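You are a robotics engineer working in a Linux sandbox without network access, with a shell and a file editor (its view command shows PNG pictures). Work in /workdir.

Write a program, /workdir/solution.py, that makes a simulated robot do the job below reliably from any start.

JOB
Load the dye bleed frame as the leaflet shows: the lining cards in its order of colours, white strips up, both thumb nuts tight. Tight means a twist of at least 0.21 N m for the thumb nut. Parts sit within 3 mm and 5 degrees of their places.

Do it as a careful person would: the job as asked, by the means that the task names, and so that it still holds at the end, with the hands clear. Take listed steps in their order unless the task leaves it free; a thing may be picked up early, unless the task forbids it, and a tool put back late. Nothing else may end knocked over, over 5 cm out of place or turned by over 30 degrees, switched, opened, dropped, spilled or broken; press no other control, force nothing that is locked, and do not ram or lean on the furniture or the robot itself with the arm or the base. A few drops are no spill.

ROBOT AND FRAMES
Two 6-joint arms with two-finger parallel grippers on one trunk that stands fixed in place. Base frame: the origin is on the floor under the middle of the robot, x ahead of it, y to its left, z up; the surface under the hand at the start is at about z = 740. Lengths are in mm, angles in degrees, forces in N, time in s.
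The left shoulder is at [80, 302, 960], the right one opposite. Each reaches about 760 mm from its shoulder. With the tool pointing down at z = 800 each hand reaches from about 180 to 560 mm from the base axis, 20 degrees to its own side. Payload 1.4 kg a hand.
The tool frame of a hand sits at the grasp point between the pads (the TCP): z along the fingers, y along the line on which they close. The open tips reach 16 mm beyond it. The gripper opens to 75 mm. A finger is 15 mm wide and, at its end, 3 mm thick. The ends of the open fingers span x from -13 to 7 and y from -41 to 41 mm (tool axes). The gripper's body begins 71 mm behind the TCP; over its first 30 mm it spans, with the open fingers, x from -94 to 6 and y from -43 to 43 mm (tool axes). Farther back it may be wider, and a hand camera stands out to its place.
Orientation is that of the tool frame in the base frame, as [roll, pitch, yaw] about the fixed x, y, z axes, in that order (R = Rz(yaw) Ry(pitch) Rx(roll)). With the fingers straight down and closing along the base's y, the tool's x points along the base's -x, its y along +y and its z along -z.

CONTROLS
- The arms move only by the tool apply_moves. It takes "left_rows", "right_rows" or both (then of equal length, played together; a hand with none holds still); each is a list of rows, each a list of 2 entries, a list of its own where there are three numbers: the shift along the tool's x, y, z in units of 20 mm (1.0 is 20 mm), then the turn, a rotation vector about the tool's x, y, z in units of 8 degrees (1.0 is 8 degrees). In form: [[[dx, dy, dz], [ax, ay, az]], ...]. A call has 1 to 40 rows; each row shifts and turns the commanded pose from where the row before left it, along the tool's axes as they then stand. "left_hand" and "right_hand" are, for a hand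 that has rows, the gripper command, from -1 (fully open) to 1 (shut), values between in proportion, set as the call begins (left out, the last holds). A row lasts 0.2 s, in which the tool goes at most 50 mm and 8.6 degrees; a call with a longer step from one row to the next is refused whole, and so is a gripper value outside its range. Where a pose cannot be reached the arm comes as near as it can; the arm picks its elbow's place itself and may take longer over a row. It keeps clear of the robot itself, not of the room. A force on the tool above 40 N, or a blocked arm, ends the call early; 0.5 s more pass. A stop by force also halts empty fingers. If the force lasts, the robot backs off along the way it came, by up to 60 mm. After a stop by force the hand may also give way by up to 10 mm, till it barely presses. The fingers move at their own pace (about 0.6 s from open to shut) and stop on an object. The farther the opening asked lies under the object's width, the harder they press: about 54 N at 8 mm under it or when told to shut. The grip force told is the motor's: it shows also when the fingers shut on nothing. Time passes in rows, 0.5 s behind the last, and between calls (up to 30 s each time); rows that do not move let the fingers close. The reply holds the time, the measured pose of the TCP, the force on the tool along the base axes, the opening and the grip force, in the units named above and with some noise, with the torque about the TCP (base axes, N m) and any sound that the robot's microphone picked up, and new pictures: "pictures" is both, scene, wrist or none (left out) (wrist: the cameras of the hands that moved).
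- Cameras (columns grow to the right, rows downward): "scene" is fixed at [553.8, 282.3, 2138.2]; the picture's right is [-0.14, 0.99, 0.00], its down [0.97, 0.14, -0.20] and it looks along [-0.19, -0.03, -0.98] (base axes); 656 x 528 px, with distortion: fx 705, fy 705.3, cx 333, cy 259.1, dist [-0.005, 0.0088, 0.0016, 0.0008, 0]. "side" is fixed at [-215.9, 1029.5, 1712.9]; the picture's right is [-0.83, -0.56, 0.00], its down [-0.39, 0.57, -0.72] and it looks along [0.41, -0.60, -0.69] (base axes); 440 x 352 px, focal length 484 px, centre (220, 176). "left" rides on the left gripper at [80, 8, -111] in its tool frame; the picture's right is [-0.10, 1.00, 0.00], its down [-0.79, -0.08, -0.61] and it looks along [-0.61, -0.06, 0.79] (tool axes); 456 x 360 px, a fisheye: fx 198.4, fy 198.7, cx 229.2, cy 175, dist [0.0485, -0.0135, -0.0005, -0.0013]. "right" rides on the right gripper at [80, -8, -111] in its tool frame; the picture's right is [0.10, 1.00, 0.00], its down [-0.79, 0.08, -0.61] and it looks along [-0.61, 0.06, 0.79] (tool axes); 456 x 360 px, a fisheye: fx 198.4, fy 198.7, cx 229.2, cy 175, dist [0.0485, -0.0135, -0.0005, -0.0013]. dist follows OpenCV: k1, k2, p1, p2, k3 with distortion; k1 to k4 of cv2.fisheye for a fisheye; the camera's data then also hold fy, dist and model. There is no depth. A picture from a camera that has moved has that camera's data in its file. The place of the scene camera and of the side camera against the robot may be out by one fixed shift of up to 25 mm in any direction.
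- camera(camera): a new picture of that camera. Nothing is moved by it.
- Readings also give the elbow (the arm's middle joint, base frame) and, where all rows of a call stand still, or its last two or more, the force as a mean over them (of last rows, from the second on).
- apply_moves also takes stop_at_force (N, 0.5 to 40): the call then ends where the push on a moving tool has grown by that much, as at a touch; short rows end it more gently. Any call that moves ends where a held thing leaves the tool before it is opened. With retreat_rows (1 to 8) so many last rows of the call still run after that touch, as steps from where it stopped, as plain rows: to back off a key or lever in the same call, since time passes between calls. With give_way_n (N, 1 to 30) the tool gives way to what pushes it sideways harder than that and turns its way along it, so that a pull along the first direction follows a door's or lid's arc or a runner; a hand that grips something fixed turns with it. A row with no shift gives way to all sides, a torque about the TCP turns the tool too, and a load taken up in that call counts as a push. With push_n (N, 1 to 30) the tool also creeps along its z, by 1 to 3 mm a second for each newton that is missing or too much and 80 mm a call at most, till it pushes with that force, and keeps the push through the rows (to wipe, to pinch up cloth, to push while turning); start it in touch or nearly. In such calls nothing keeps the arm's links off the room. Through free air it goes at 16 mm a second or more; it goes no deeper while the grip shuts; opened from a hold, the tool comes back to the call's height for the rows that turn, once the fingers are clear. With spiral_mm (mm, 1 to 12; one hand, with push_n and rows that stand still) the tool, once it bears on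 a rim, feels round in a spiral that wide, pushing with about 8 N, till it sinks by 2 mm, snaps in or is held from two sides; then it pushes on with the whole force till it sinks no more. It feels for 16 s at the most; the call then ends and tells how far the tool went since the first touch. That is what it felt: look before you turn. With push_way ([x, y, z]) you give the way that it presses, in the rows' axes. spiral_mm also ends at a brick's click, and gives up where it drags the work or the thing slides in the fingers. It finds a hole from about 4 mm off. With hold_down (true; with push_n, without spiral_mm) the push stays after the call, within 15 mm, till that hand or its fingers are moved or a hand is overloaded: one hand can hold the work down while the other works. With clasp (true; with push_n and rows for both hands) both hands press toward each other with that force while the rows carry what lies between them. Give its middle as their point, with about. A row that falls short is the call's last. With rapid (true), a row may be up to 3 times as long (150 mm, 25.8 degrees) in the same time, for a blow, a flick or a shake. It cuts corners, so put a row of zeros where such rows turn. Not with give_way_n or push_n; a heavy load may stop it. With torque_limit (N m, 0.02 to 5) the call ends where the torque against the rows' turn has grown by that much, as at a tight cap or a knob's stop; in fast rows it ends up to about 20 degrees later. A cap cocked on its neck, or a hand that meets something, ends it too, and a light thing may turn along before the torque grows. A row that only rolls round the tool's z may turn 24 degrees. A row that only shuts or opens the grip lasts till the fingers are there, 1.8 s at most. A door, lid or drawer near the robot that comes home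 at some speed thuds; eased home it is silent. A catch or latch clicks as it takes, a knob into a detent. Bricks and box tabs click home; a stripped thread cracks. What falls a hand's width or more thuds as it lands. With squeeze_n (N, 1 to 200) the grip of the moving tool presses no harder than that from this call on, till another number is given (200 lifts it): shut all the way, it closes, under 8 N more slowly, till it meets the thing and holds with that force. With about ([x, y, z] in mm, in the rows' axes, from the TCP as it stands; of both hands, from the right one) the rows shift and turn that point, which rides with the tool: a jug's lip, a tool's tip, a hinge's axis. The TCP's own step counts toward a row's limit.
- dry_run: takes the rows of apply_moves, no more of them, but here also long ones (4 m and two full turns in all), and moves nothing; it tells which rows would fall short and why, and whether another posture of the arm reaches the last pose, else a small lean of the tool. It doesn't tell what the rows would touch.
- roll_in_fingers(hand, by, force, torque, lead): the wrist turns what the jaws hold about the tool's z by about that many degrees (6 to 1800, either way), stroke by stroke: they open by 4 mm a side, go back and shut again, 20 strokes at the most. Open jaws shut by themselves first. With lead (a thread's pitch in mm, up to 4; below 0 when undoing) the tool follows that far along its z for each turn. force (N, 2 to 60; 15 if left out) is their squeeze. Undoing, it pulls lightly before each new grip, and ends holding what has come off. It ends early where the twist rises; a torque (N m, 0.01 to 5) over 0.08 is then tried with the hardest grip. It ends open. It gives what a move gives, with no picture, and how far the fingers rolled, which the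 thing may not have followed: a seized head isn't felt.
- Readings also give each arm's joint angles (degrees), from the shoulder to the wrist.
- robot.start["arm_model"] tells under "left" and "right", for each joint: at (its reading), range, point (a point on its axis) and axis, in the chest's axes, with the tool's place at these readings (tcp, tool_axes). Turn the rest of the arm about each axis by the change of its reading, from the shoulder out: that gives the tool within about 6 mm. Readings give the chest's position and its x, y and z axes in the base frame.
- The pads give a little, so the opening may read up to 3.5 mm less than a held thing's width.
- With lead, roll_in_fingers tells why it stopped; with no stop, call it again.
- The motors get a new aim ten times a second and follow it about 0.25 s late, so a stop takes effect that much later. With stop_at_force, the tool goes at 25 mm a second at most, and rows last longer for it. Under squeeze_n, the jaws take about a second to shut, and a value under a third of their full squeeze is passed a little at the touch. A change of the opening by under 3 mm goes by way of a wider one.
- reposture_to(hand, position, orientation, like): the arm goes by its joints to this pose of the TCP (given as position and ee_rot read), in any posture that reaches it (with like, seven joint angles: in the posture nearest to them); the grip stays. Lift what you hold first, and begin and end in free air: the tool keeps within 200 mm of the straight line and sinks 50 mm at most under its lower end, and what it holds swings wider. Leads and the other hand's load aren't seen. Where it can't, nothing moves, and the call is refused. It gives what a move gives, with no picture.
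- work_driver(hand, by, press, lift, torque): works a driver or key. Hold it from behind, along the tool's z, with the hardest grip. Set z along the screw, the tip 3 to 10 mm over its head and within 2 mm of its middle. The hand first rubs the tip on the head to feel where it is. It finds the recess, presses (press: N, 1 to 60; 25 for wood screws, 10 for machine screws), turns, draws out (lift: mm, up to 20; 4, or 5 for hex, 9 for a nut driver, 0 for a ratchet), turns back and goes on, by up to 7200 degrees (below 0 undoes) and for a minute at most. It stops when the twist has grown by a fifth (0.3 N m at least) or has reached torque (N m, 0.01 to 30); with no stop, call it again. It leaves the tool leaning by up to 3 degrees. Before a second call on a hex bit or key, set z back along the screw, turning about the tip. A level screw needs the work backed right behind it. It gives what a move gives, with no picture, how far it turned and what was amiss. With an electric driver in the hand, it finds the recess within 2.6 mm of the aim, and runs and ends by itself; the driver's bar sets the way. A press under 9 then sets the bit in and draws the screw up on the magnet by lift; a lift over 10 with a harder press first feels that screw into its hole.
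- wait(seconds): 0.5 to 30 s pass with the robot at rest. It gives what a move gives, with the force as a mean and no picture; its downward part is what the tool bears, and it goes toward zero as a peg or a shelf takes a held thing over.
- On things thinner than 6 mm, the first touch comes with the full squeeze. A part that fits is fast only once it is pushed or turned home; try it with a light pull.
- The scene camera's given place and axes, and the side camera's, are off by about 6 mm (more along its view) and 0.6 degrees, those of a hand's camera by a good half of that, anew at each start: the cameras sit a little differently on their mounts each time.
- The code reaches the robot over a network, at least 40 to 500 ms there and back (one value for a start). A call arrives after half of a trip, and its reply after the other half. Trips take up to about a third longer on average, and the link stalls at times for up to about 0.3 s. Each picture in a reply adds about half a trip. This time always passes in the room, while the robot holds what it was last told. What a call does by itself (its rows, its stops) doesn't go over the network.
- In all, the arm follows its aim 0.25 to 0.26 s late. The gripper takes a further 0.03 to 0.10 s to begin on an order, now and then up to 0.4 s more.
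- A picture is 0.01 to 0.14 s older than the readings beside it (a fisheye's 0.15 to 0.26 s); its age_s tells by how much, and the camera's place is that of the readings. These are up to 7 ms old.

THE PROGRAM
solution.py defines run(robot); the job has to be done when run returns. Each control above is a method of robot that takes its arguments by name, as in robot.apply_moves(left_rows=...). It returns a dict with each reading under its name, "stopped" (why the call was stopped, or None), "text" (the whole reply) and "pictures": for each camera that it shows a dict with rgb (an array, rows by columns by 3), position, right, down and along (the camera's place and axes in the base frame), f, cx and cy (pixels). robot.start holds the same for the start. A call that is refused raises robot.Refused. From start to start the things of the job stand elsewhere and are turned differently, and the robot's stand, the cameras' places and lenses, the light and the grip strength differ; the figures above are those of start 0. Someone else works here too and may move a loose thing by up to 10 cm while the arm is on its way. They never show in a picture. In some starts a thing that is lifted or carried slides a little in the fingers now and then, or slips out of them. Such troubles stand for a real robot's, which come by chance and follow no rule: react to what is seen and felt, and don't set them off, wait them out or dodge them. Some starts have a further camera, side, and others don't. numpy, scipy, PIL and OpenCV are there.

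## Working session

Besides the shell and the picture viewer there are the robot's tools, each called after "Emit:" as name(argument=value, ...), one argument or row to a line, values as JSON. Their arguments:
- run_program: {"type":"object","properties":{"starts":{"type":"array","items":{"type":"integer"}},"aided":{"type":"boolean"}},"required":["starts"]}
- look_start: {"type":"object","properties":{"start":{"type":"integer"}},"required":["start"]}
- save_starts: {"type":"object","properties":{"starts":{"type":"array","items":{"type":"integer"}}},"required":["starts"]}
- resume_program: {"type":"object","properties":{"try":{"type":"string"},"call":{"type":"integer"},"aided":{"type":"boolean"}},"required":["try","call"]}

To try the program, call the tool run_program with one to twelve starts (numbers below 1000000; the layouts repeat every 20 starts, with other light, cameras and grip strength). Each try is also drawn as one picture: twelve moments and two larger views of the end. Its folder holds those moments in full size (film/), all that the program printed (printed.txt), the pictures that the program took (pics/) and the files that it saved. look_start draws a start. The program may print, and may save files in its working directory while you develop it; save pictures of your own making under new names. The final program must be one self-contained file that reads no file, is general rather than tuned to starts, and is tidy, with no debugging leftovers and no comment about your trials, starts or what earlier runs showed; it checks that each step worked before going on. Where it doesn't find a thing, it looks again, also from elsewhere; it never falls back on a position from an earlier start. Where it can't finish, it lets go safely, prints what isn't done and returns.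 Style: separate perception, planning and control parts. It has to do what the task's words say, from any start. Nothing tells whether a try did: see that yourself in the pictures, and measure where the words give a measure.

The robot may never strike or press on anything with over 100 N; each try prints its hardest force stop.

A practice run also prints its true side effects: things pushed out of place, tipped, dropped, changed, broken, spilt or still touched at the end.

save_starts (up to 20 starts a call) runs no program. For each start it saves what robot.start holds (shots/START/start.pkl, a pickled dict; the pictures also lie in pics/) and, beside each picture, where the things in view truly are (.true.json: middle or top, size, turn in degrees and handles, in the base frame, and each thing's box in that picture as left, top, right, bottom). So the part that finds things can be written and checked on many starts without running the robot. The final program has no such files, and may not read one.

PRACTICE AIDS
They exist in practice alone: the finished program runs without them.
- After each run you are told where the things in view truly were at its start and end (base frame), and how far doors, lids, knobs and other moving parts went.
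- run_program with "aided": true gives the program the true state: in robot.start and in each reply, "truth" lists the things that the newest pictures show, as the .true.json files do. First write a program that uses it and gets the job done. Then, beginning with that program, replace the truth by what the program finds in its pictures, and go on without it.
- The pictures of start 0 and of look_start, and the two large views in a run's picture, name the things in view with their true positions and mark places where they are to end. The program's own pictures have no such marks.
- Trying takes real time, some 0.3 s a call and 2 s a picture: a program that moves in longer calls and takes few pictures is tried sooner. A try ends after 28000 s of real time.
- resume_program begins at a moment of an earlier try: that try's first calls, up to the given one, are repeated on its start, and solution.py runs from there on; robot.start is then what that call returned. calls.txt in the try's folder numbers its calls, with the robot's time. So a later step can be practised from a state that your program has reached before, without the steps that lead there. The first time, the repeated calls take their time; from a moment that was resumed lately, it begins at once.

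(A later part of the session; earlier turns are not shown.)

Emit:
run_program(
  starts=[2000,2001,2002,2003,2004,2005,2008,2010,2011,2014,2018,2019],
  aided=true,
)

```text
start 2000: the program ran to its end; ended at 673 s after 437 calls; force stops 0; side effects: none; picture: runs/025_start2000/film.png
truly, at the start (base frame, mm): frame base middle [488.0, 318.0, 783.0], turned -13.0 degrees; red lining card middle [415.0, -114.0, 753.0], turned -87.0 degrees; acrylic plate middle [337.0, 470.0, 755.0], turned -69.0 degrees; green lining card middle [309.0, -9.0, 753.0], turned -87.0 degrees; acrylic plate middle [298.0, 573.0, 755.0], turned -69.0 degrees; yellow lining card middle [409.0, -4.0, 753.0], turned -87.0 degrees; acrylic plate middle [431.0, 506.0, 755.0], turned -69.0 degrees; acrylic plate middle [524.0, 541.0, 755.0], turned -69.0 degrees; purple lining card middle [315.0, -119.0, 753.0], turned -87.0 degrees; guide pin middle [322.0, 250.0, 774.0], turned -94.0 degrees; guide pin middle [320.0, 206.0, 774.0], turned -94.0 degrees; guide pin middle [317.0, 162.0, 774.0], turned -94.0 degrees; acrylic plate middle [392.0, 609.0, 755.0], turned -69.0 degrees; guide pin middle [314.0, 118.0, 774.0], turned -94.0 degrees; brass washer middle [273.0, 217.0, 753.0], turned -94.0 degrees; brass washer middle [270.0, 157.0, 753.0], turned -94.0 degrees
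truly, at the end (base frame, mm): frame base middle [488.0, 318.0, 783.0], turned -13.0 degrees; red lining card middle [415.0, -114.0, 753.0], turned -87.0 degrees; acrylic plate middle [337.0, 470.0, 755.0], turned -69.0 degrees; green lining card middle [309.0, -9.0, 753.0], turned -87.0 degrees; acrylic plate middle [298.0, 573.0, 755.0], turned -69.0 degrees; yellow lining card middle [409.0, -4.0, 753.0], turned -87.0 degrees; acrylic plate middle [431.0, 506.0, 755.0], turned -69.0 degrees; acrylic plate middle [524.0, 541.0, 755.0], turned -69.0 degrees; purple lining card middle [315.0, -119.0, 753.0], turned -87.0 degrees; guide pin middle [405.0, 207.0, 770.0], turned -179.0 degrees; guide pin middle [320.0, 206.0, 774.0], turned -93.0 degrees; guide pin middle [317.0, 162.0, 774.0], turned -93.0 degrees; acrylic plate middle [392.0, 609.0, 755.0], turned -69.0 degrees; guide pin middle [314.0, 118.0, 774.0], turned -93.0 degrees; brass washer middle [273.0, 217.0, 753.0], turned -93.0 degrees; brass washer middle [270.0, 157.0, 753.0], turned -93.0 degrees
Trouble: dropped on purpose.
Trouble: the pin does not sit right.
Trouble: the base is not where it was.
Trouble: the base is not where it was.
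Trouble: the base is not where it was.
Trouble: the base is not where it was.
Trouble: the base is not where it was.
Trouble: the base is not where it was.
Trouble: the base is not where it was.
Trouble: the base is not where it was.
Not done: step 1, the pin; step 2, the pin; step 3, the pin; step 4, the pin; step 5, the plate; step 6, the red card; step 7, the plate; step 8, the green card; step 9, the plate; step 10, the yellow card; step 11, the plate; step 12, the purple card; step 13, the plate; step 14, the top plate; step 15, the washer; step 16, the washer; step 17, the thumb nut; step 18, the thumb nut; the check of the first thumb nut

start 2001: the program ran to its end; ended at 1001 s after 414 calls; force stops 0; side effects: none; picture: runs/025_start2001/film.png
truly, at the start (base frame, mm): frame base middle [560.0, 324.0, 783.0], turned 112.0 degrees; red lining card middle [505.0, -123.0, 753.0], turned -98.0 degrees; acrylic plate middle [398.0, 499.0, 755.0], turned -95.0 degrees; green lining card middle [421.0, 0.0, 753.0], turned -98.0 degrees; acrylic plate middle [407.0, 609.0, 755.0], turned -95.0 degrees; yellow lining card middle [520.0, -14.0, 753.0], turned -98.0 degrees; acrylic plate middle [498.0, 491.0, 755.0], turned -95.0 degrees; acrylic plate middle [598.0, 483.0, 755.0], turned -95.0 degrees; purple lining card middle [406.0, -109.0, 753.0], turned -98.0 degrees; guide pin middle [446.0, 326.0, 774.0], turned -102.0 degrees; guide pin middle [437.0, 283.0, 774.0], turned -102.0 degrees; guide pin middle [427.0, 240.0, 774.0], turned -102.0 degrees; acrylic plate middle [507.0, 601.0, 755.0], turned -95.0 degrees; guide pin middle [418.0, 198.0, 774.0], turned -102.0 degrees; brass washer middle [393.0, 301.0, 753.0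], turned -102.0 degrees; brass washer middle [380.0, 243.0, 753.0], turned -102.0 degrees
truly, at the end (base frame, mm): frame base middle [560.0, 324.0, 783.0], turned 112.0 degrees; red lining card middle [505.0, -123.0, 753.0], turned -98.0 degrees; acrylic plate middle [398.0, 499.0, 755.0], turned -95.0 degrees; green lining card middle [421.0, 0.0, 753.0], turned -98.0 degrees; acrylic plate middle [407.0, 609.0, 755.0], turned -95.0 degrees; yellow lining card middle [520.0, -14.0, 753.0], turned -98.0 degrees; acrylic plate middle [498.0, 491.0, 755.0], turned -95.0 degrees; acrylic plate middle [598.0, 483.0, 755.0], turned -95.0 degrees; purple lining card middle [406.0, -109.0, 753.0], turned -98.0 degrees; guide pin middle [488.0, 316.0, 770.0], turned -107.0 degrees; guide pin middle [582.0, 362.0, 774.0], turned -98.0 degrees; guide pin middle [476.0, 307.0, 755.0], turned -95.0 degrees; acrylic plate middle [507.0, 601.0, 755.0], turned -95.0 degrees; guide pin middle [517.0, 336.0, 774.0], turned -129.0 degrees; brass washer middle [393.0, 301.0, 753.0], turned -102.0 degrees; brass washer middle [380.0, 243.0, 753.0], turned -102.0 degrees
Trouble: dropped on purpose.
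Trouble: the fallen pin is not where it was.
Trouble: the fallen pin is not where it was.
Trouble: the fallen pin is not where it was.
Trouble: the fallen pin is not where it was.
Trouble: the fallen pin is not where it was.
Trouble: the fallen pin is not where it was.
Trouble: the fallen pin is not where it was.
Trouble: dropped on purpose.
Trouble: the fallen pin is not where it was.
Trouble: the fallen pin is not where it was.
Trouble: the fallen pin is not where it was.
Trouble: the fallen pin is not where it was.
Trouble: the fallen pin is not where it was.
Trouble: the fallen pin is not where it was.
Trouble: the fallen pin is not where it was.

start 2002: the program ran to its end; ended at 907 s after 352 calls; force stops 0; side effects: none; picture: runs/025_start2002/film.png
truly, at the start (base frame, mm): frame base middle [480.0, 274.0, 783.0], turned 40.0 degrees; red lining card middle [423.0, -126.0, 753.0], turned -86.0 degrees; acrylic plate middle [330.0, 433.0, 755.0], turned -87.0 degrees; green lining card middle [315.0, -23.0, 753.0], turned -86.0 degrees; acrylic plate middle [324.0, 542.0, 755.0], turned -87.0 degrees; yellow lining card middle [415.0, -16.0, 753.0], turned -86.0 degrees; acrylic plate middle [430.0, 438.0, 755.0], turned -87.0 degrees; acrylic plate middle [530.0, 443.0, 755.0], turned -87.0 degrees; purple lining card middle [323.0, -133.0, 753.0], turned -86.0 degrees; guide pin middle [339.0, 300.0, 774.0], turned -88.0 degrees; guide pin middle [340.0, 256.0, 774.0], turned -88.0 degrees; guide pin middle [342.0, 212.0, 774.0], turned -88.0 degrees; acrylic plate middle [424.0, 547.0, 755.0], turned -87.0 degrees; guide pin middle [344.0, 168.0, 774.0], turned -88.0 degrees; brass washer middle [293.0, 262.0, 753.0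], turned -88.0 degrees; brass washer middle [295.0, 202.0, 753.0], turned -88.0 degrees
truly, at the end (base frame, mm): frame base middle [480.0, 274.0, 783.0], turned 40.0 degrees; red lining card middle [423.0, -126.0, 753.0], turned -86.0 degrees; acrylic plate middle [330.0, 433.0, 755.0], turned -87.0 degrees; green lining card middle [315.0, -23.0, 753.0], turned -86.0 degrees; acrylic plate middle [324.0, 542.0, 755.0], turned -87.0 degrees; yellow lining card middle [415.0, -16.0, 753.0], turned -86.0 degrees; acrylic plate middle [430.0, 438.0, 755.0], turned -87.0 degrees; acrylic plate middle [530.0, 443.0, 755.0], turned -87.0 degrees; purple lining card middle [323.0, -133.0, 753.0], turned -86.0 degrees; guide pin middle [378.0, 303.0, 770.0], turned -93.0 degrees; guide pin middle [478.0, 319.0, 774.0], turned 55.0 degrees; guide pin middle [523.0, 264.0, 774.0], turned 130.0 degrees; acrylic plate middle [424.0, 547.0, 755.0], turned -87.0 degrees; guide pin middle [437.0, 284.0, 774.0], turned -54.0 degrees; brass washer middle [293.0, 262.0, 753.0], turned -88.0 degrees; brass washer middle [295.0, 202.0, 753.0], turned -88.0 degrees
Trouble: dropped on purpose.
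Trouble: the fallen pin cannot be gripped.
Trouble: the fallen pin is not where it was.
Trouble: the fallen pin cannot be gripped.
Trouble: the fallen pin cannot be gripped.
Trouble: the fallen pin cannot be gripped.
Trouble: the fallen pin cannot be gripped.
Trouble: the fallen pin (by its ends) is not where it was.
Trouble: dropped on purpose.
Trouble: the fallen pin cannot be gripped.
Trouble: the fallen pin cannot be gripped.
Trouble: the fallen pin cannot be gripped.
Trouble: the fallen pin cannot be gripped.
Trouble: the fallen pin is not where it was.
Trouble: the fallen pin cannot be gripped.
Trouble: the fallen pin cannot be gripped.

start 2003: the program ran to its end; ended at 1742 s after 978 calls; force stops 0; side effects: none; picture: runs/025_start2003/film.png
truly, at the start (base frame, mm): frame base middle [516.0, 321.0, 783.0], turned 104.0 degrees; red lining card middle [477.0, -133.0, 753.0], turned -93.0 degrees; acrylic plate middle [367.0, 543.0, 755.0], turned -103.0 degrees; green lining card middle [384.0, -17.0, 753.0], turned -93.0 degrees; acrylic plate middle [392.0, 650.0, 755.0], turned -103.0 degrees; yellow lining card middle [484.0, -23.0, 753.0], turned -93.0 degrees; acrylic plate middle [465.0, 520.0, 755.0], turned -103.0 degrees; acrylic plate middle [562.0, 498.0, 755.0], turned -103.0 degrees; purple lining card middle [377.0, -127.0, 753.0], turned -93.0 degrees; guide pin middle [400.0, 331.0, 774.0], turned -89.0 degrees; guide pin middle [401.0, 287.0, 774.0], turned -89.0 degrees; guide pin middle [401.0, 243.0, 774.0], turned -89.0 degrees; acrylic plate middle [490.0, 627.0, 755.0], turned -103.0 degrees; guide pin middle [402.0, 199.0, 774.0], turned -89.0 degrees; brass washer middle [354.0, 294.0, 753.0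], turned -89.0 degrees; brass washer middle [355.0, 234.0, 753.0], turned -89.0 degrees
truly, at the end (base frame, mm): frame base middle [516.0, 321.0, 783.0], turned 104.0 degrees; red lining card middle [477.0, -133.0, 753.0], turned -93.0 degrees; acrylic plate middle [367.0, 543.0, 755.0], turned -103.0 degrees; green lining card middle [384.0, -17.0, 753.0], turned -93.0 degrees; acrylic plate middle [392.0, 650.0, 755.0], turned -103.0 degrees; yellow lining card middle [484.0, -23.0, 753.0], turned -93.0 degrees; acrylic plate middle [465.0, 520.0, 755.0], turned -103.0 degrees; acrylic plate middle [562.0, 498.0, 755.0], turned -103.0 degrees; purple lining card middle [377.0, -127.0, 753.0], turned -93.0 degrees; guide pin middle [475.0, 339.0, 774.0], turned -134.0 degrees; guide pin middle [292.0, 41.0, 745.0], turned 117.0 degrees; guide pin middle [543.0, 355.0, 774.0], turned -107.0 degrees; acrylic plate middle [490.0, 627.0, 755.0], turned -103.0 degrees; guide pin middle [365.0, 455.0, 770.0], turned 76.0 degrees; brass washer middle [351.0, 295.0, 753.0], turned -91.0 degrees; brass washer middle [351.0, 235.0, 753.0], turned -91.0 degrees
Trouble: dropped on purpose.
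Trouble: the pin does not go in as it was held.
Trouble: the fallen pin is not where it was.
Trouble: the fallen pin is not where it was.
Trouble: dropped on purpose.
Trouble: the pin does not go in as it was held.
Trouble: the pin does not go in as it was held.
Trouble: the fallen pin is not where it was.
Trouble: the fallen pin is not where it was.
Trouble: the fallen pin cannot be gripped.
Trouble: the fallen pin is not where it was.
Trouble: the fallen pin is not where it was.
Trouble: the fallen pin cannot be gripped.
Trouble: the fallen pin is not where it was.
Not done: step 3, the pin; step 4, the pin; step 5, the plate; step 6, the red card; step 7, the plate; step 8, the green card; step 9, the plate; step 10, the yellow card; step 11, the plate; step 12, the purple card; step 13, the plate; step 14, the top plate; step 15, the washer; step 16, the washer; step 17, the thumb nut; step 18, the thumb nut; the check of the first thumb nut

start 2004: the program ran to its end; ended at 1400 s after 633 calls; force stops 0; side effects: none; picture: runs/025_start2004/film.png
truly, at the start (base frame, mm): frame base middle [598.0, 219.0, 783.0], turned -60.0 degrees; red lining card middle [495.0, -161.0, 753.0], turned -94.0 degrees; acrylic plate middle [379.0, 388.0, 755.0], turned -89.0 degrees; green lining card middle [404.0, -44.0, 753.0], turned -94.0 degrees; acrylic plate middle [378.0, 498.0, 755.0], turned -89.0 degrees; yellow lining card middle [503.0, -51.0, 753.0], turned -94.0 degrees; acrylic plate middle [479.0, 389.0, 755.0], turned -89.0 degrees; acrylic plate middle [579.0, 389.0, 755.0], turned -89.0 degrees; purple lining card middle [395.0, -154.0, 753.0], turned -94.0 degrees; guide pin middle [466.0, 214.0, 774.0], turned -92.0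 degrees; guide pin middle [464.0, 170.0, 774.0], turned -92.0 degrees; guide pin middle [463.0, 126.0, 774.0], turned -92.0 degrees; acrylic plate middle [478.0, 499.0, 755.0], turned -89.0 degrees; guide pin middle [461.0, 82.0, 774.0], turned -92.0 degrees; brass washer middle [417.0, 179.0, 753.0], turned -92.0 degrees; brass washer middle [415.0, 119.0, 753.0], turned -92.0 degrees
truly, at the end (base frame, mm): frame base middle [598.0, 219.0, 783.0], turned -60.0 degrees; red lining card middle [495.0, -161.0, 753.0], turned -94.0 degrees; acrylic plate middle [379.0, 388.0, 755.0], turned -90.0 degrees; green lining card middle [404.0, -44.0, 753.0], turned -94.0 degrees; acrylic plate middle [378.0, 498.0, 755.0], turned -90.0 degrees; yellow lining card middle [503.0, -51.0, 753.0], turned -94.0 degrees; acrylic plate middle [507.0, 400.0, 753.0], turned -90.0 degrees; acrylic plate middle [579.0, 390.0, 755.0], turned -89.0 degrees; purple lining card middle [395.0, -154.0, 753.0], turned -94.0 degrees; guide pin middle [373.0, 275.0, 745.0], turned 64.0 degrees; guide pin middle [554.0, 225.0, 774.0], turned 76.0 degrees; guide pin middle [614.0, 260.0, 774.0], turned 0.0 degrees; acrylic plate middle [478.0, 499.0, 755.0], turned -90.0 degrees; guide pin middle [516.0, 116.0, 770.0], turned -78.0 degrees; brass washer middle [418.0, 179.0, 753.0], turned -92.0 degrees; brass washer middle [416.0, 124.0, 753.0], turned -91.0 degrees
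Trouble: dropped on purpose.
Trouble: the pin does not go in as it was held.
Trouble: the fallen pin is not where it was.
Trouble: the fallen pin is not where it was.
Trouble: dropped on purpose.
Trouble: the fallen pin cannot be gripped.
Trouble: the fallen pin is not where it was.
Trouble: the fallen pin cannot be gripped.
Trouble: the fingers missed the fallen pin.
Trouble: the fallen pin is not where it was.
Trouble: the fallen pin is not where it was.
Trouble: the fingers missed the fallen pin.
Trouble: the fallen pin is not where it was.
Trouble: the fallen pin is not where it was.
Not done: step 3, the pin; step 4, the pin; step 5, the plate; step 6, the red card; step 7, the plate; step 8, the green card; step 9, the plate; step 10, the yellow card; step 11, the plate; step 12, the purple card; step 13, the plate; step 14, the top plate; step 15, the washer; step 16, the washer; step 17, the thumb nut; step 18, the thumb nut; the check of the first thumb nut

start 2005: the program ran to its end; ended at 1013 s after 462 calls; force stops 0; side effects: none; picture: runs/025_start2005/film.png
truly, at the start (base frame, mm): frame base middle [473.0, 126.0, 783.0], turned -91.0 degrees; red lining card middle [378.0, -199.0, 753.0], turned -96.0 degrees; acrylic plate middle [305.0, 395.0, 755.0], turned -95.0 degrees; green lining card middle [291.0, -79.0, 753.0], turned -96.0 degrees; acrylic plate middle [315.0, 505.0, 755.0], turned -95.0 degrees; yellow lining card middle [390.0, -90.0, 753.0], turned -96.0 degrees; acrylic plate middle [404.0, 386.0, 755.0], turned -95.0 degrees; acrylic plate middle [504.0, 377.0, 755.0], turned -95.0 degrees; purple lining card middle [278.0, -188.0, 753.0], turned -96.0 degrees; guide pin middle [302.0, 250.0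, 774.0], turned -89.0 degrees; guide pin middle [303.0, 206.0, 774.0], turned -89.0 degrees; guide pin middle [304.0, 162.0, 774.0], turned -89.0 degrees; acrylic plate middle [414.0, 496.0, 755.0], turned -95.0 degrees; guide pin middle [305.0, 118.0, 774.0], turned -89.0 degrees; brass washer middle [256.0, 213.0, 753.0], turned -89.0 degrees; brass washer middle [257.0, 153.0, 753.0], turned -89.0 degrees
truly, at the end (base frame, mm): frame base middle [473.0, 126.0, 783.0], turned -91.0 degrees; red lining card middle [378.0, -199.0, 753.0], turned -96.0 degrees; acrylic plate middle [305.0, 395.0, 755.0], turned -95.0 degrees; green lining card middle [291.0, -79.0, 753.0], turned -96.0 degrees; acrylic plate middle [315.0, 505.0, 755.0], turned -95.0 degrees; yellow lining card middle [390.0, -90.0, 753.0], turned -96.0 degrees; acrylic plate middle [408.0, 410.0, 755.0], turned -96.0 degrees; acrylic plate middle [504.0, 377.0, 755.0], turned -95.0 degrees; purple lining card middle [278.0, -188.0, 753.0], turned -96.0 degrees; guide pin middle [393.0, 177.0, 745.0], turned 153.0 degrees; guide pin middle [439.0, 154.0, 774.0], turned 89.0 degrees; guide pin middle [509.0, 152.0, 774.0], turned -121.0 degrees; acrylic plate middle [414.0, 496.0, 755.0], turned -95.0 degrees; guide pin middle [382.0, 92.0, 745.0], turned -169.0 degrees; brass washer middle [256.0, 213.0, 753.0], turned -89.0 degrees; brass washer middle [257.0, 153.0, 753.0], turned -89.0 degrees
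Trouble: dropped on purpose.
Trouble: the pin does not sit right.
Trouble: the fallen pin cannot be gripped.
Trouble: the fallen pin is not where it was.
Trouble: the fallen pin cannot be gripped.
Trouble: the fallen pin cannot be gripped.
Trouble: dropped on purpose.
Trouble: the fallen pin is not where it was.
Trouble: the fallen pin is not where it was.
Trouble: the fallen pin is not where it was.
Trouble: the fallen pin is not where it was.
Trouble: the fingers missed the fallen pin (by its ends).
Trouble: the fallen pin is not where it was.
Trouble: the fallen pin is not where it was.
Trouble: the fallen pin is not where it was.
Trouble: the fallen pin is not where it was.

start 2008: the program ran to its end; ended at 1267 s after 791 calls; force stops 0; side effects: none; picture: runs/025_start2008/film.png
truly, at the start (base frame, mm): frame base middle [497.0, 118.0, 783.0], turned 78.0 degrees; red lining card middle [428.0, -169.0, 753.0], turned -98.0 degrees; acrylic plate middle [353.0, 461.0, 755.0], turned -86.0 degrees; green lining card middle [345.0, -46.0, 753.0], turned -98.0 degrees; acrylic plate middle [345.0, 571.0, 755.0], turned -86.0 degrees; yellow lining card middle [444.0, -60.0, 753.0], turned -98.0 degrees; acrylic plate middle [452.0, 468.0, 755.0], turned -86.0 degrees; acrylic plate middle [552.0, 475.0, 755.0], turned -86.0 degrees; purple lining card middle [329.0, -155.0, 753.0], turned -98.0 degrees; guide pin middle [393.0, 280.0, 774.0], turned -90.0 degrees; guide pin middle [393.0, 236.0, 774.0], turned -90.0 degrees; guide pin middle [393.0, 192.0, 774.0], turned -90.0 degrees; acrylic plate middle [444.0, 578.0, 755.0], turned -86.0 degrees; guide pin middle [393.0, 148.0, 774.0], turned -90.0 degrees; brass washer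 middle [346.0, 243.0, 753.0], turned -90.0 degrees; brass washer middle [346.0, 183.0, 753.0], turned -90.0 degrees
truly, at the end (base frame, mm): frame base middle [498.0, 118.0, 783.0], turned 78.0 degrees; red lining card middle [428.0, -169.0, 753.0], turned -98.0 degrees; acrylic plate middle [365.0, 462.0, 755.0], turned -84.0 degrees; green lining card middle [345.0, -46.0, 753.0], turned -98.0 degrees; acrylic plate middle [352.0, 578.0, 755.0], turned -86.0 degrees; yellow lining card middle [444.0, -60.0, 753.0], turned -98.0 degrees; acrylic plate middle [452.0, 468.0, 755.0], turned -86.0 degrees; acrylic plate middle [552.0, 476.0, 755.0], turned -86.0 degrees; purple lining card middle [329.0, -155.0, 753.0], turned -98.0 degrees; guide pin middle [469.0, 152.0, 774.0], turned -159.0 degrees; guide pin middle [537.0, 137.0, 774.0], turned -117.0 degrees; guide pin middle [392.0, 192.0, 774.0], turned -90.0 degrees; acrylic plate middle [444.0, 578.0, 755.0], turned -86.0 degrees; guide pin middle [397.0, 99.0, 749.0], turned 160.0 degrees; brass washer middle [346.0, 244.0, 753.0], turned -90.0 degrees; brass washer middle [346.0, 184.0, 753.0], turned -90.0 degrees
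Trouble: dropped on purpose.
Trouble: the pin does not go in as it was held.
Trouble: the pin does not go in as it was held.
Trouble: the pin is not where it was.
Trouble: dropped on purpose.
Trouble: the pin does not sit right.
Trouble: the fallen pin cannot be gripped.
Trouble: the fallen pin cannot be gripped.
Trouble: the fallen pin cannot be gripped.
Trouble: the fallen pin cannot be gripped.
Trouble: the fallen pin is not where it was.
Trouble: the fallen pin cannot be gripped.
Trouble: the fallen pin is not where it was.
Not done: step 3, the pin; step 4, the pin; step 5, the plate; step 6, the red card; step 7, the plate; step 8, the green card; step 9, the plate; step 10, the yellow card; step 11, the plate; step 12, the purple card; step 13, the plate; step 14, the top plate; step 15, the washer; step 16, the washer; step 17, the thumb nut; step 18, the thumb nut; the check of the first thumb nut

start 2010: the program ran to its end; ended at 1147 s after 536 calls; force stops 0; side effects: none; picture: runs/025_start2010/film.png
truly, at the start (base frame, mm): frame base middle [476.0, 226.0, 783.0], turned -42.0 degrees; red lining card middle [444.0, -92.0, 753.0], turned -88.0 degrees; acrylic plate middle [319.0, 523.0, 755.0], turned -94.0 degrees; green lining card middle [340.0, 14.0, 753.0], turned -88.0 degrees; acrylic plate middle [327.0, 633.0, 755.0], turned -94.0 degrees; yellow lining card middle [440.0, 18.0, 753.0], turned -88.0 degrees; acrylic plate middle [418.0, 516.0, 755.0], turned -94.0 degrees; acrylic plate middle [518.0, 509.0, 755.0], turned -94.0 degrees; purple lining card middle [344.0, -95.0, 753.0], turned -88.0 degrees; guide pin middle [316.0, 276.0, 774.0], turned -90.0 degrees; guide pin middle [316.0, 232.0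, 774.0], turned -90.0 degrees; guide pin middle [316.0, 188.0, 774.0], turned -90.0 degrees; acrylic plate middle [426.0, 625.0, 755.0], turned -94.0 degrees; guide pin middle [316.0, 144.0, 774.0], turned -90.0 degrees; brass washer middle [269.0, 239.0, 753.0], turned -90.0 degrees; brass washer middle [269.0, 179.0, 753.0], turned -90.0 degrees
truly, at the end (base frame, mm): frame base middle [476.0, 226.0, 783.0], turned -42.0 degrees; red lining card middle [445.0, -93.0, 753.0], turned -88.0 degrees; acrylic plate middle [319.0, 523.0, 755.0], turned -94.0 degrees; green lining card middle [341.0, 13.0, 753.0], turned -88.0 degrees; acrylic plate middle [327.0, 633.0, 755.0], turned -94.0 degrees; yellow lining card middle [442.0, 17.0, 753.0], turned -88.0 degrees; acrylic plate middle [418.0, 516.0, 755.0], turned -94.0 degrees; acrylic plate middle [518.0, 509.0, 755.0], turned -94.0 degrees; purple lining card middle [345.0, -97.0, 753.0], turned -88.0 degrees; guide pin middle [255.0, 600.0, 770.0], turned 152.0 degrees; guide pin middle [432.0, 218.0, 774.0], turned 107.0 degrees; guide pin middle [480.0, 270.0, 774.0], turned -132.0 degrees; acrylic plate middle [426.0, 625.0, 755.0], turned -94.0 degrees; guide pin middle [466.0, 155.0, 745.0], turned 35.0 degrees; brass washer middle [269.0, 240.0, 753.0], turned -91.0 degrees; brass washer middle [269.0, 179.0, 753.0], turned -90.0 degrees
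Trouble: dropped on purpose.
Trouble: the pin does not go in as it was held.
Trouble: the fallen pin is not where it was.
Trouble: the fallen pin is not where it was.
Trouble: the fallen pin is not where it was.
Trouble: the fallen pin is not where it was.
Trouble: the fallen pin is not where it was.
Trouble: the fallen pin is not where it was.
Trouble: the fallen pin is not where it was.
Trouble: dropped on purpose.
Trouble: the fallen pin cannot be gripped.
Trouble: the fallen pin cannot be gripped.
Trouble: the fallen pin cannot be gripped.
Trouble: the fallen pin cannot be gripped.
Trouble: the fallen pin cannot be gripped.
Trouble: the fingers missed the fallen pin.

start 2011: the program ran to its end; ended at 862 s after 378 calls; force stops 0; side effects: none; picture: runs/025_start2011/film.png
truly, at the start (base frame, mm): frame base middle [499.0, 271.0, 783.0], turned -57.0 degrees; red lining card middle [415.0, -100.0, 753.0], turned -74.0 degrees; acrylic plate middle [322.0, 468.0, 755.0], turned -95.0 degrees; green lining card middle [289.0, -22.0, 753.0], turned -74.0 degrees; acrylic plate middle [333.0, 578.0, 755.0], turned -95.0 degrees; yellow lining card middle [385.0, 5.0, 753.0], turned -74.0 degrees; acrylic plate middle [422.0, 459.0, 755.0], turned -95.0 degrees; acrylic plate middle [521.0, 449.0, 755.0], turned -95.0 degrees; purple lining card middle [319.0, -128.0, 753.0], turned -74.0 degrees; guide pin middle [342.0, 316.0, 774.0], turned -90.0 degrees; guide pin middle [342.0, 272.0, 774.0], turned -90.0 degrees; guide pin middle [342.0, 228.0, 774.0], turned -90.0 degrees; acrylic plate middle [432.0, 568.0, 755.0], turned -95.0 degrees; guide pin middle [342.0, 184.0, 774.0], turned -90.0 degrees; brass washer middle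 [295.0, 280.0, 753.0], turned -90.0 degrees; brass washer middle [295.0, 220.0, 753.0], turned -90.0 degrees
truly, at the end (base frame, mm): frame base middle [499.0, 271.0, 783.0], turned -57.0 degrees; red lining card middle [415.0, -100.0, 753.0], turned -74.0 degrees; acrylic plate middle [322.0, 468.0, 755.0], turned -95.0 degrees; green lining card middle [289.0, -22.0, 753.0], turned -74.0 degrees; acrylic plate middle [333.0, 578.0, 755.0], turned -95.0 degrees; yellow lining card middle [385.0, 5.0, 753.0], turned -74.0 degrees; acrylic plate middle [422.0, 459.0, 755.0], turned -95.0 degrees; acrylic plate middle [521.0, 449.0, 755.0], turned -95.0 degrees; purple lining card middle [319.0, -128.0, 753.0], turned -74.0 degrees; guide pin middle [454.0, 274.0, 774.0], turned 44.0 degrees; guide pin middle [514.0, 313.0, 774.0], turned -162.0 degrees; guide pin middle [441.0, 233.0, 745.0], turned 52.0 degrees; acrylic plate middle [432.0, 568.0, 755.0], turned -95.0 degrees; guide pin middle [484.0, 230.0, 774.0], turned 3.0 degrees; brass washer middle [295.0, 280.0, 753.0], turned -90.0 degrees; brass washer middle [295.0, 220.0, 753.0], turned -90.0 degrees
Trouble: dropped on purpose.
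Trouble: dropped on purpose.
Trouble: the fallen pin is not where it was.
Trouble: the fallen pin is not where it was.
Trouble: the fallen pin is not where it was.
Trouble: the fallen pin is not where it was.
Trouble: the fallen pin (by its ends) is not where it was.
Trouble: the fallen pin cannot be gripped.
Trouble: the fallen pin cannot be gripped.
Trouble: the fallen pin cannot be gripped.
Trouble: the fallen pin cannot be gripped.
Trouble: the fallen pin cannot be gripped.
Trouble: the fallen pin cannot be gripped.
Not done: step 4, the pin; step 5, the plate; step 6, the red card; step 7, the plate; step 8, the green card; step 9, the plate; step 10, the yellow card; step 11, the plate; step 12, the purple card; step 13, the plate; step 14, the top plate; step 15, the washer; step 16, the washer; step 17, the thumb nut; step 18, the thumb nut; the check of the first thumb nut

start 2014: the program ran to its end; ended at 818 s after 366 calls; force stops 0; side effects: none; picture: runs/025_start2014/film.png
truly, at the start (base frame, mm): frame base middle [452.0, 313.0, 783.0], turned 100.0 degrees; red lining card middle [417.0, -80.0, 753.0], turned -89.0 degrees; acrylic plate middle [289.0, 525.0, 755.0], turned -99.0 degrees; green lining card middle [314.0, 27.0, 753.0], turned -89.0 degrees; acrylic plate middle [306.0, 634.0, 755.0], turned -99.0 degrees; yellow lining card middle [414.0, 30.0, 753.0], turned -89.0 degrees; acrylic plate middle [388.0, 510.0, 755.0], turned -99.0 degrees; acrylic plate middle [486.0, 494.0, 755.0], turned -99.0 degrees; purple lining card middle [317.0, -83.0, 753.0], turned -89.0 degrees; guide pin middle [341.0, 315.0, 774.0], turned -89.0 degrees; guide pin middle [342.0, 271.0, 774.0], turned -89.0 degrees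; guide pin middle [343.0, 227.0, 774.0], turned -89.0 degrees; acrylic plate middle [405.0, 618.0, 755.0], turned -99.0 degrees; guide pin middle [344.0, 183.0, 774.0], turned -89.0 degrees; brass washer middle [295.0, 278.0, 753.0], turned -89.0 degrees; brass washer middle [296.0, 218.0, 753.0], turned -89.0 degrees
truly, at the end (base frame, mm): frame base middle [452.0, 313.0, 783.0], turned 100.0 degrees; red lining card middle [391.0, -94.0, 753.0], turned -91.0 degrees; acrylic plate middle [289.0, 525.0, 755.0], turned -99.0 degrees; green lining card middle [292.0, 18.0, 753.0], turned -91.0 degrees; acrylic plate middle [306.0, 634.0, 755.0], turned -99.0 degrees; yellow lining card middle [392.0, 16.0, 753.0], turned -91.0 degrees; acrylic plate middle [388.0, 510.0, 755.0], turned -99.0 degrees; acrylic plate middle [486.0, 494.0, 755.0], turned -99.0 degrees; purple lining card middle [290.0, -92.0, 753.0], turned -91.0 degrees; guide pin middle [394.0, 313.0, 745.0], turned 3.0 degrees; guide pin middle [413.0, 333.0, 774.0], turned -139.0 degrees; guide pin middle [481.0, 346.0, 774.0], turned -170.0 degrees; acrylic plate middle [405.0, 618.0, 755.0], turned -99.0 degrees; guide pin middle [390.0, 412.0, 745.0], turned -91.0 degrees; brass washer middle [295.0, 278.0, 753.0], turned -89.0 degrees; brass washer middle [296.0, 218.0, 753.0], turned -89.0 degrees
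Trouble: dropped on purpose.
Trouble: the fallen pin is not where it was.
Trouble: the fallen pin cannot be gripped.
Trouble: the fallen pin is not where it was.
Trouble: dropped on purpose.
Trouble: the fallen pin is not where it was.
Trouble: the fingers missed the fallen pin.
Trouble: the fallen pin cannot be gripped.
Trouble: the fallen pin cannot be gripped.
Trouble: the fallen pin cannot be gripped.
Trouble: the fallen pin cannot be gripped.
Trouble: the fallen pin cannot be gripped.
Trouble: the fallen pin cannot be gripped.
Trouble: the fallen pin cannot be gripped.
Not done: step 3, the pin; step 4, the pin; step 5, the plate; step 6, the red card; step 7, the plate; step 8, the green card; step 9, the plate; step 10, the yellow card; step 11, the plate; step 12, the purple card; step 13, the plate; step 14, the top plate; step 15, the washer; step 16, the washer; step 17, the thumb nut; step 18, the thumb nut; the check of the first thumb nut

start 2018: the program ran to its end; ended at 1916 s after 1088 calls; force stops 0; side effects: none; picture: runs/025_start2018/film.png
truly, at the start (base frame, mm): frame base middle [469.0, -211.0, 783.0], turned -97.0 degrees; red lining card middle [441.0, -621.0, 753.0], turned -80.0 degrees; acrylic plate middle [299.0, -36.0, 755.0], turned -88.0 degrees; green lining card middle [323.0, -530.0, 753.0], turned -80.0 degrees; acrylic plate middle [295.0, 74.0, 755.0], turned -88.0 degrees; yellow lining card middle [422.0, -513.0, 753.0], turned -80.0 degrees; acrylic plate middle [399.0, -33.0, 755.0], turned -88.0 degrees; acrylic plate middle [498.0, -30.0, 755.0], turned -88.0 degrees; purple lining card middle [342.0, -638.0, 753.0], turned -80.0 degrees; guide pin middle [325.0, -225.0, 774.0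], turned -95.0 degrees; guide pin middle [321.0, -269.0, 774.0], turned -95.0 degrees; guide pin middle [317.0, -313.0, 774.0], turned -95.0 degrees; acrylic plate middle [395.0, 77.0, 755.0], turned -88.0 degrees; guide pin middle [314.0, -357.0, 774.0], turned -95.0 degrees; brass washer middle [275.0, -257.0, 753.0], turned -95.0 degrees; brass washer middle [270.0, -317.0, 753.0], turned -95.0 degrees
truly, at the end (base frame, mm): frame base middle [469.0, -211.0, 783.0], turned -97.0 degrees; red lining card middle [441.0, -621.0, 753.0], turned -80.0 degrees; acrylic plate middle [302.0, -33.0, 755.0], turned -88.0 degrees; green lining card middle [324.0, -530.0, 753.0], turned -80.0 degrees; acrylic plate middle [298.0, 77.0, 755.0], turned -88.0 degrees; yellow lining card middle [420.0, -512.0, 753.0], turned -80.0 degrees; acrylic plate middle [432.0, -25.0, 753.0], turned -62.0 degrees; acrylic plate middle [502.0, -27.0, 755.0], turned -88.0 degrees; purple lining card middle [343.0, -638.0, 753.0], turned -80.0 degrees; guide pin middle [370.0, -227.0, 770.0], turned -108.0 degrees; guide pin middle [507.0, -188.0, 774.0], turned -52.0 degrees; guide pin middle [401.0, -290.0, 745.0], turned 57.0 degrees; acrylic plate middle [398.0, 80.0, 755.0], turned -88.0 degrees; guide pin middle [437.0, -179.0, 774.0], turned 146.0 degrees; brass washer middle [274.0, -256.0, 753.0], turned -95.0 degrees; brass washer middle [268.0, -316.0, 753.0], turned -95.0 degrees
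Trouble: dropped on purpose.
Trouble: the right arm was stopped: stopped in row 23 (right hand): the arm was blocked (forearm on something outside); the commanded pose is now the measured one.
Trouble: the pin does not go in as it was held.
Trouble: the fallen pin is not where it was.
Trouble: the right arm was stopped: stopped in row 24 (right hand): the arm was blocked (forearm on something outside); the commanded pose is now the measured one.
Trouble: the pin does not go in as it was held.
Trouble: dropped on purpose.
Trouble: the fallen pin is not where it was.
Trouble: the fallen pin cannot be gripped.
Trouble: the fallen pin cannot be gripped.
Trouble: the fallen pin cannot be gripped.
Trouble: the fallen pin cannot be gripped.
Trouble: the fallen pin cannot be gripped.
Trouble: the fallen pin cannot be gripped.
Trouble: the fallen pin cannot be gripped.
Trouble: the fallen pin (by its ends) is not where it was.

start 2019: the program ran to its end; ended at 1314 s after 635 calls; force stops 0; side effects: none; picture: runs/025_start2019/film.png
truly, at the start (base frame, mm): frame base middle [565.0, 279.0, 783.0], turned 153.0 degrees; red lining card middle [529.0, -165.0, 753.0], turned -86.0 degrees; acrylic plate middle [408.0, 429.0, 755.0], turned -91.0 degrees; green lining card middle [422.0, -62.0, 753.0], turned -86.0 degrees; acrylic plate middle [409.0, 539.0, 755.0], turned -91.0 degrees; yellow lining card middle [522.0, -55.0, 753.0], turned -86.0 degrees; acrylic plate middle [508.0, 428.0, 755.0], turned -91.0 degrees; acrylic plate middle [608.0, 427.0, 755.0], turned -91.0 degrees; purple lining card middle [429.0, -172.0, 753.0], turned -86.0 degrees; guide pin middle [404.0, 302.0, 774.0], turned -90.0 degrees; guide pin middle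 [405.0, 258.0, 774.0], turned -90.0 degrees; guide pin middle [405.0, 214.0, 774.0], turned -90.0 degrees; acrylic plate middle [509.0, 538.0, 755.0], turned -91.0 degrees; guide pin middle [405.0, 170.0, 774.0], turned -90.0 degrees; brass washer middle [358.0, 265.0, 753.0], turned -90.0 degrees; brass washer middle [358.0, 205.0, 753.0], turned -90.0 degrees
truly, at the end (base frame, mm): frame base middle [565.0, 279.0, 783.0], turned 153.0 degrees; red lining card middle [529.0, -165.0, 753.0], turned -86.0 degrees; acrylic plate middle [419.0, 429.0, 755.0], turned -107.0 degrees; green lining card middle [422.0, -62.0, 753.0], turned -86.0 degrees; acrylic plate middle [410.0, 539.0, 755.0], turned -91.0 degrees; yellow lining card middle [522.0, -55.0, 753.0], turned -86.0 degrees; acrylic plate middle [508.0, 428.0, 755.0], turned -91.0 degrees; acrylic plate middle [608.0, 427.0, 755.0], turned -91.0 degrees; purple lining card middle [429.0, -172.0, 753.0], turned -86.0 degrees; guide pin middle [525.0, 260.0, 774.0], turned -173.0 degrees; guide pin middle [556.0, 323.0, 774.0], turned -56.0 degrees; guide pin middle [498.0, 342.0, 745.0], turned -36.0 degrees; acrylic plate middle [510.0, 538.0, 755.0], turned -91.0 degrees; guide pin middle [573.0, 236.0, 774.0], turned -42.0 degrees; brass washer middle [357.0, 265.0, 753.0], turned -90.0 degrees; brass washer middle [358.0, 205.0, 753.0], turned -90.0 degrees
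ropped on purpose.
Trouble: dropped on purpose.
Trouble: the pin does not go in as it was held.
Trouble: the fallen pin is not where it was.
Trouble: the fallen pin is not where it was.
Trouble: the fallen pin is not where it was.
Trouble: the fallen pin cannot be gripped.
Trouble: the fallen pin is not where it was.
Trouble: the fallen pin is not where it was.
Trouble: the fallen pin is not where it was.
Trouble: the fallen pin cannot be gripped.
Trouble: the fallen pin cannot be gripped.
Trouble: the fallen pin is not where it was.
Trouble: the fallen pin is not where it was.
Trouble: the fallen pin is not where it was.
Not done: step 4, the pin; step 5, the plate; step 6, the red card; step 7, the plate; step 8, the green card; step 9, the plate; step 10, the yellow card; step 11, the plate; step 12, the purple card; step 13, the plate; step 14, the top plate; step 15, the washer; step 16, the washer; step 17, the thumb nut; step 18, the thumb nut; the check of the first thumb nut
```

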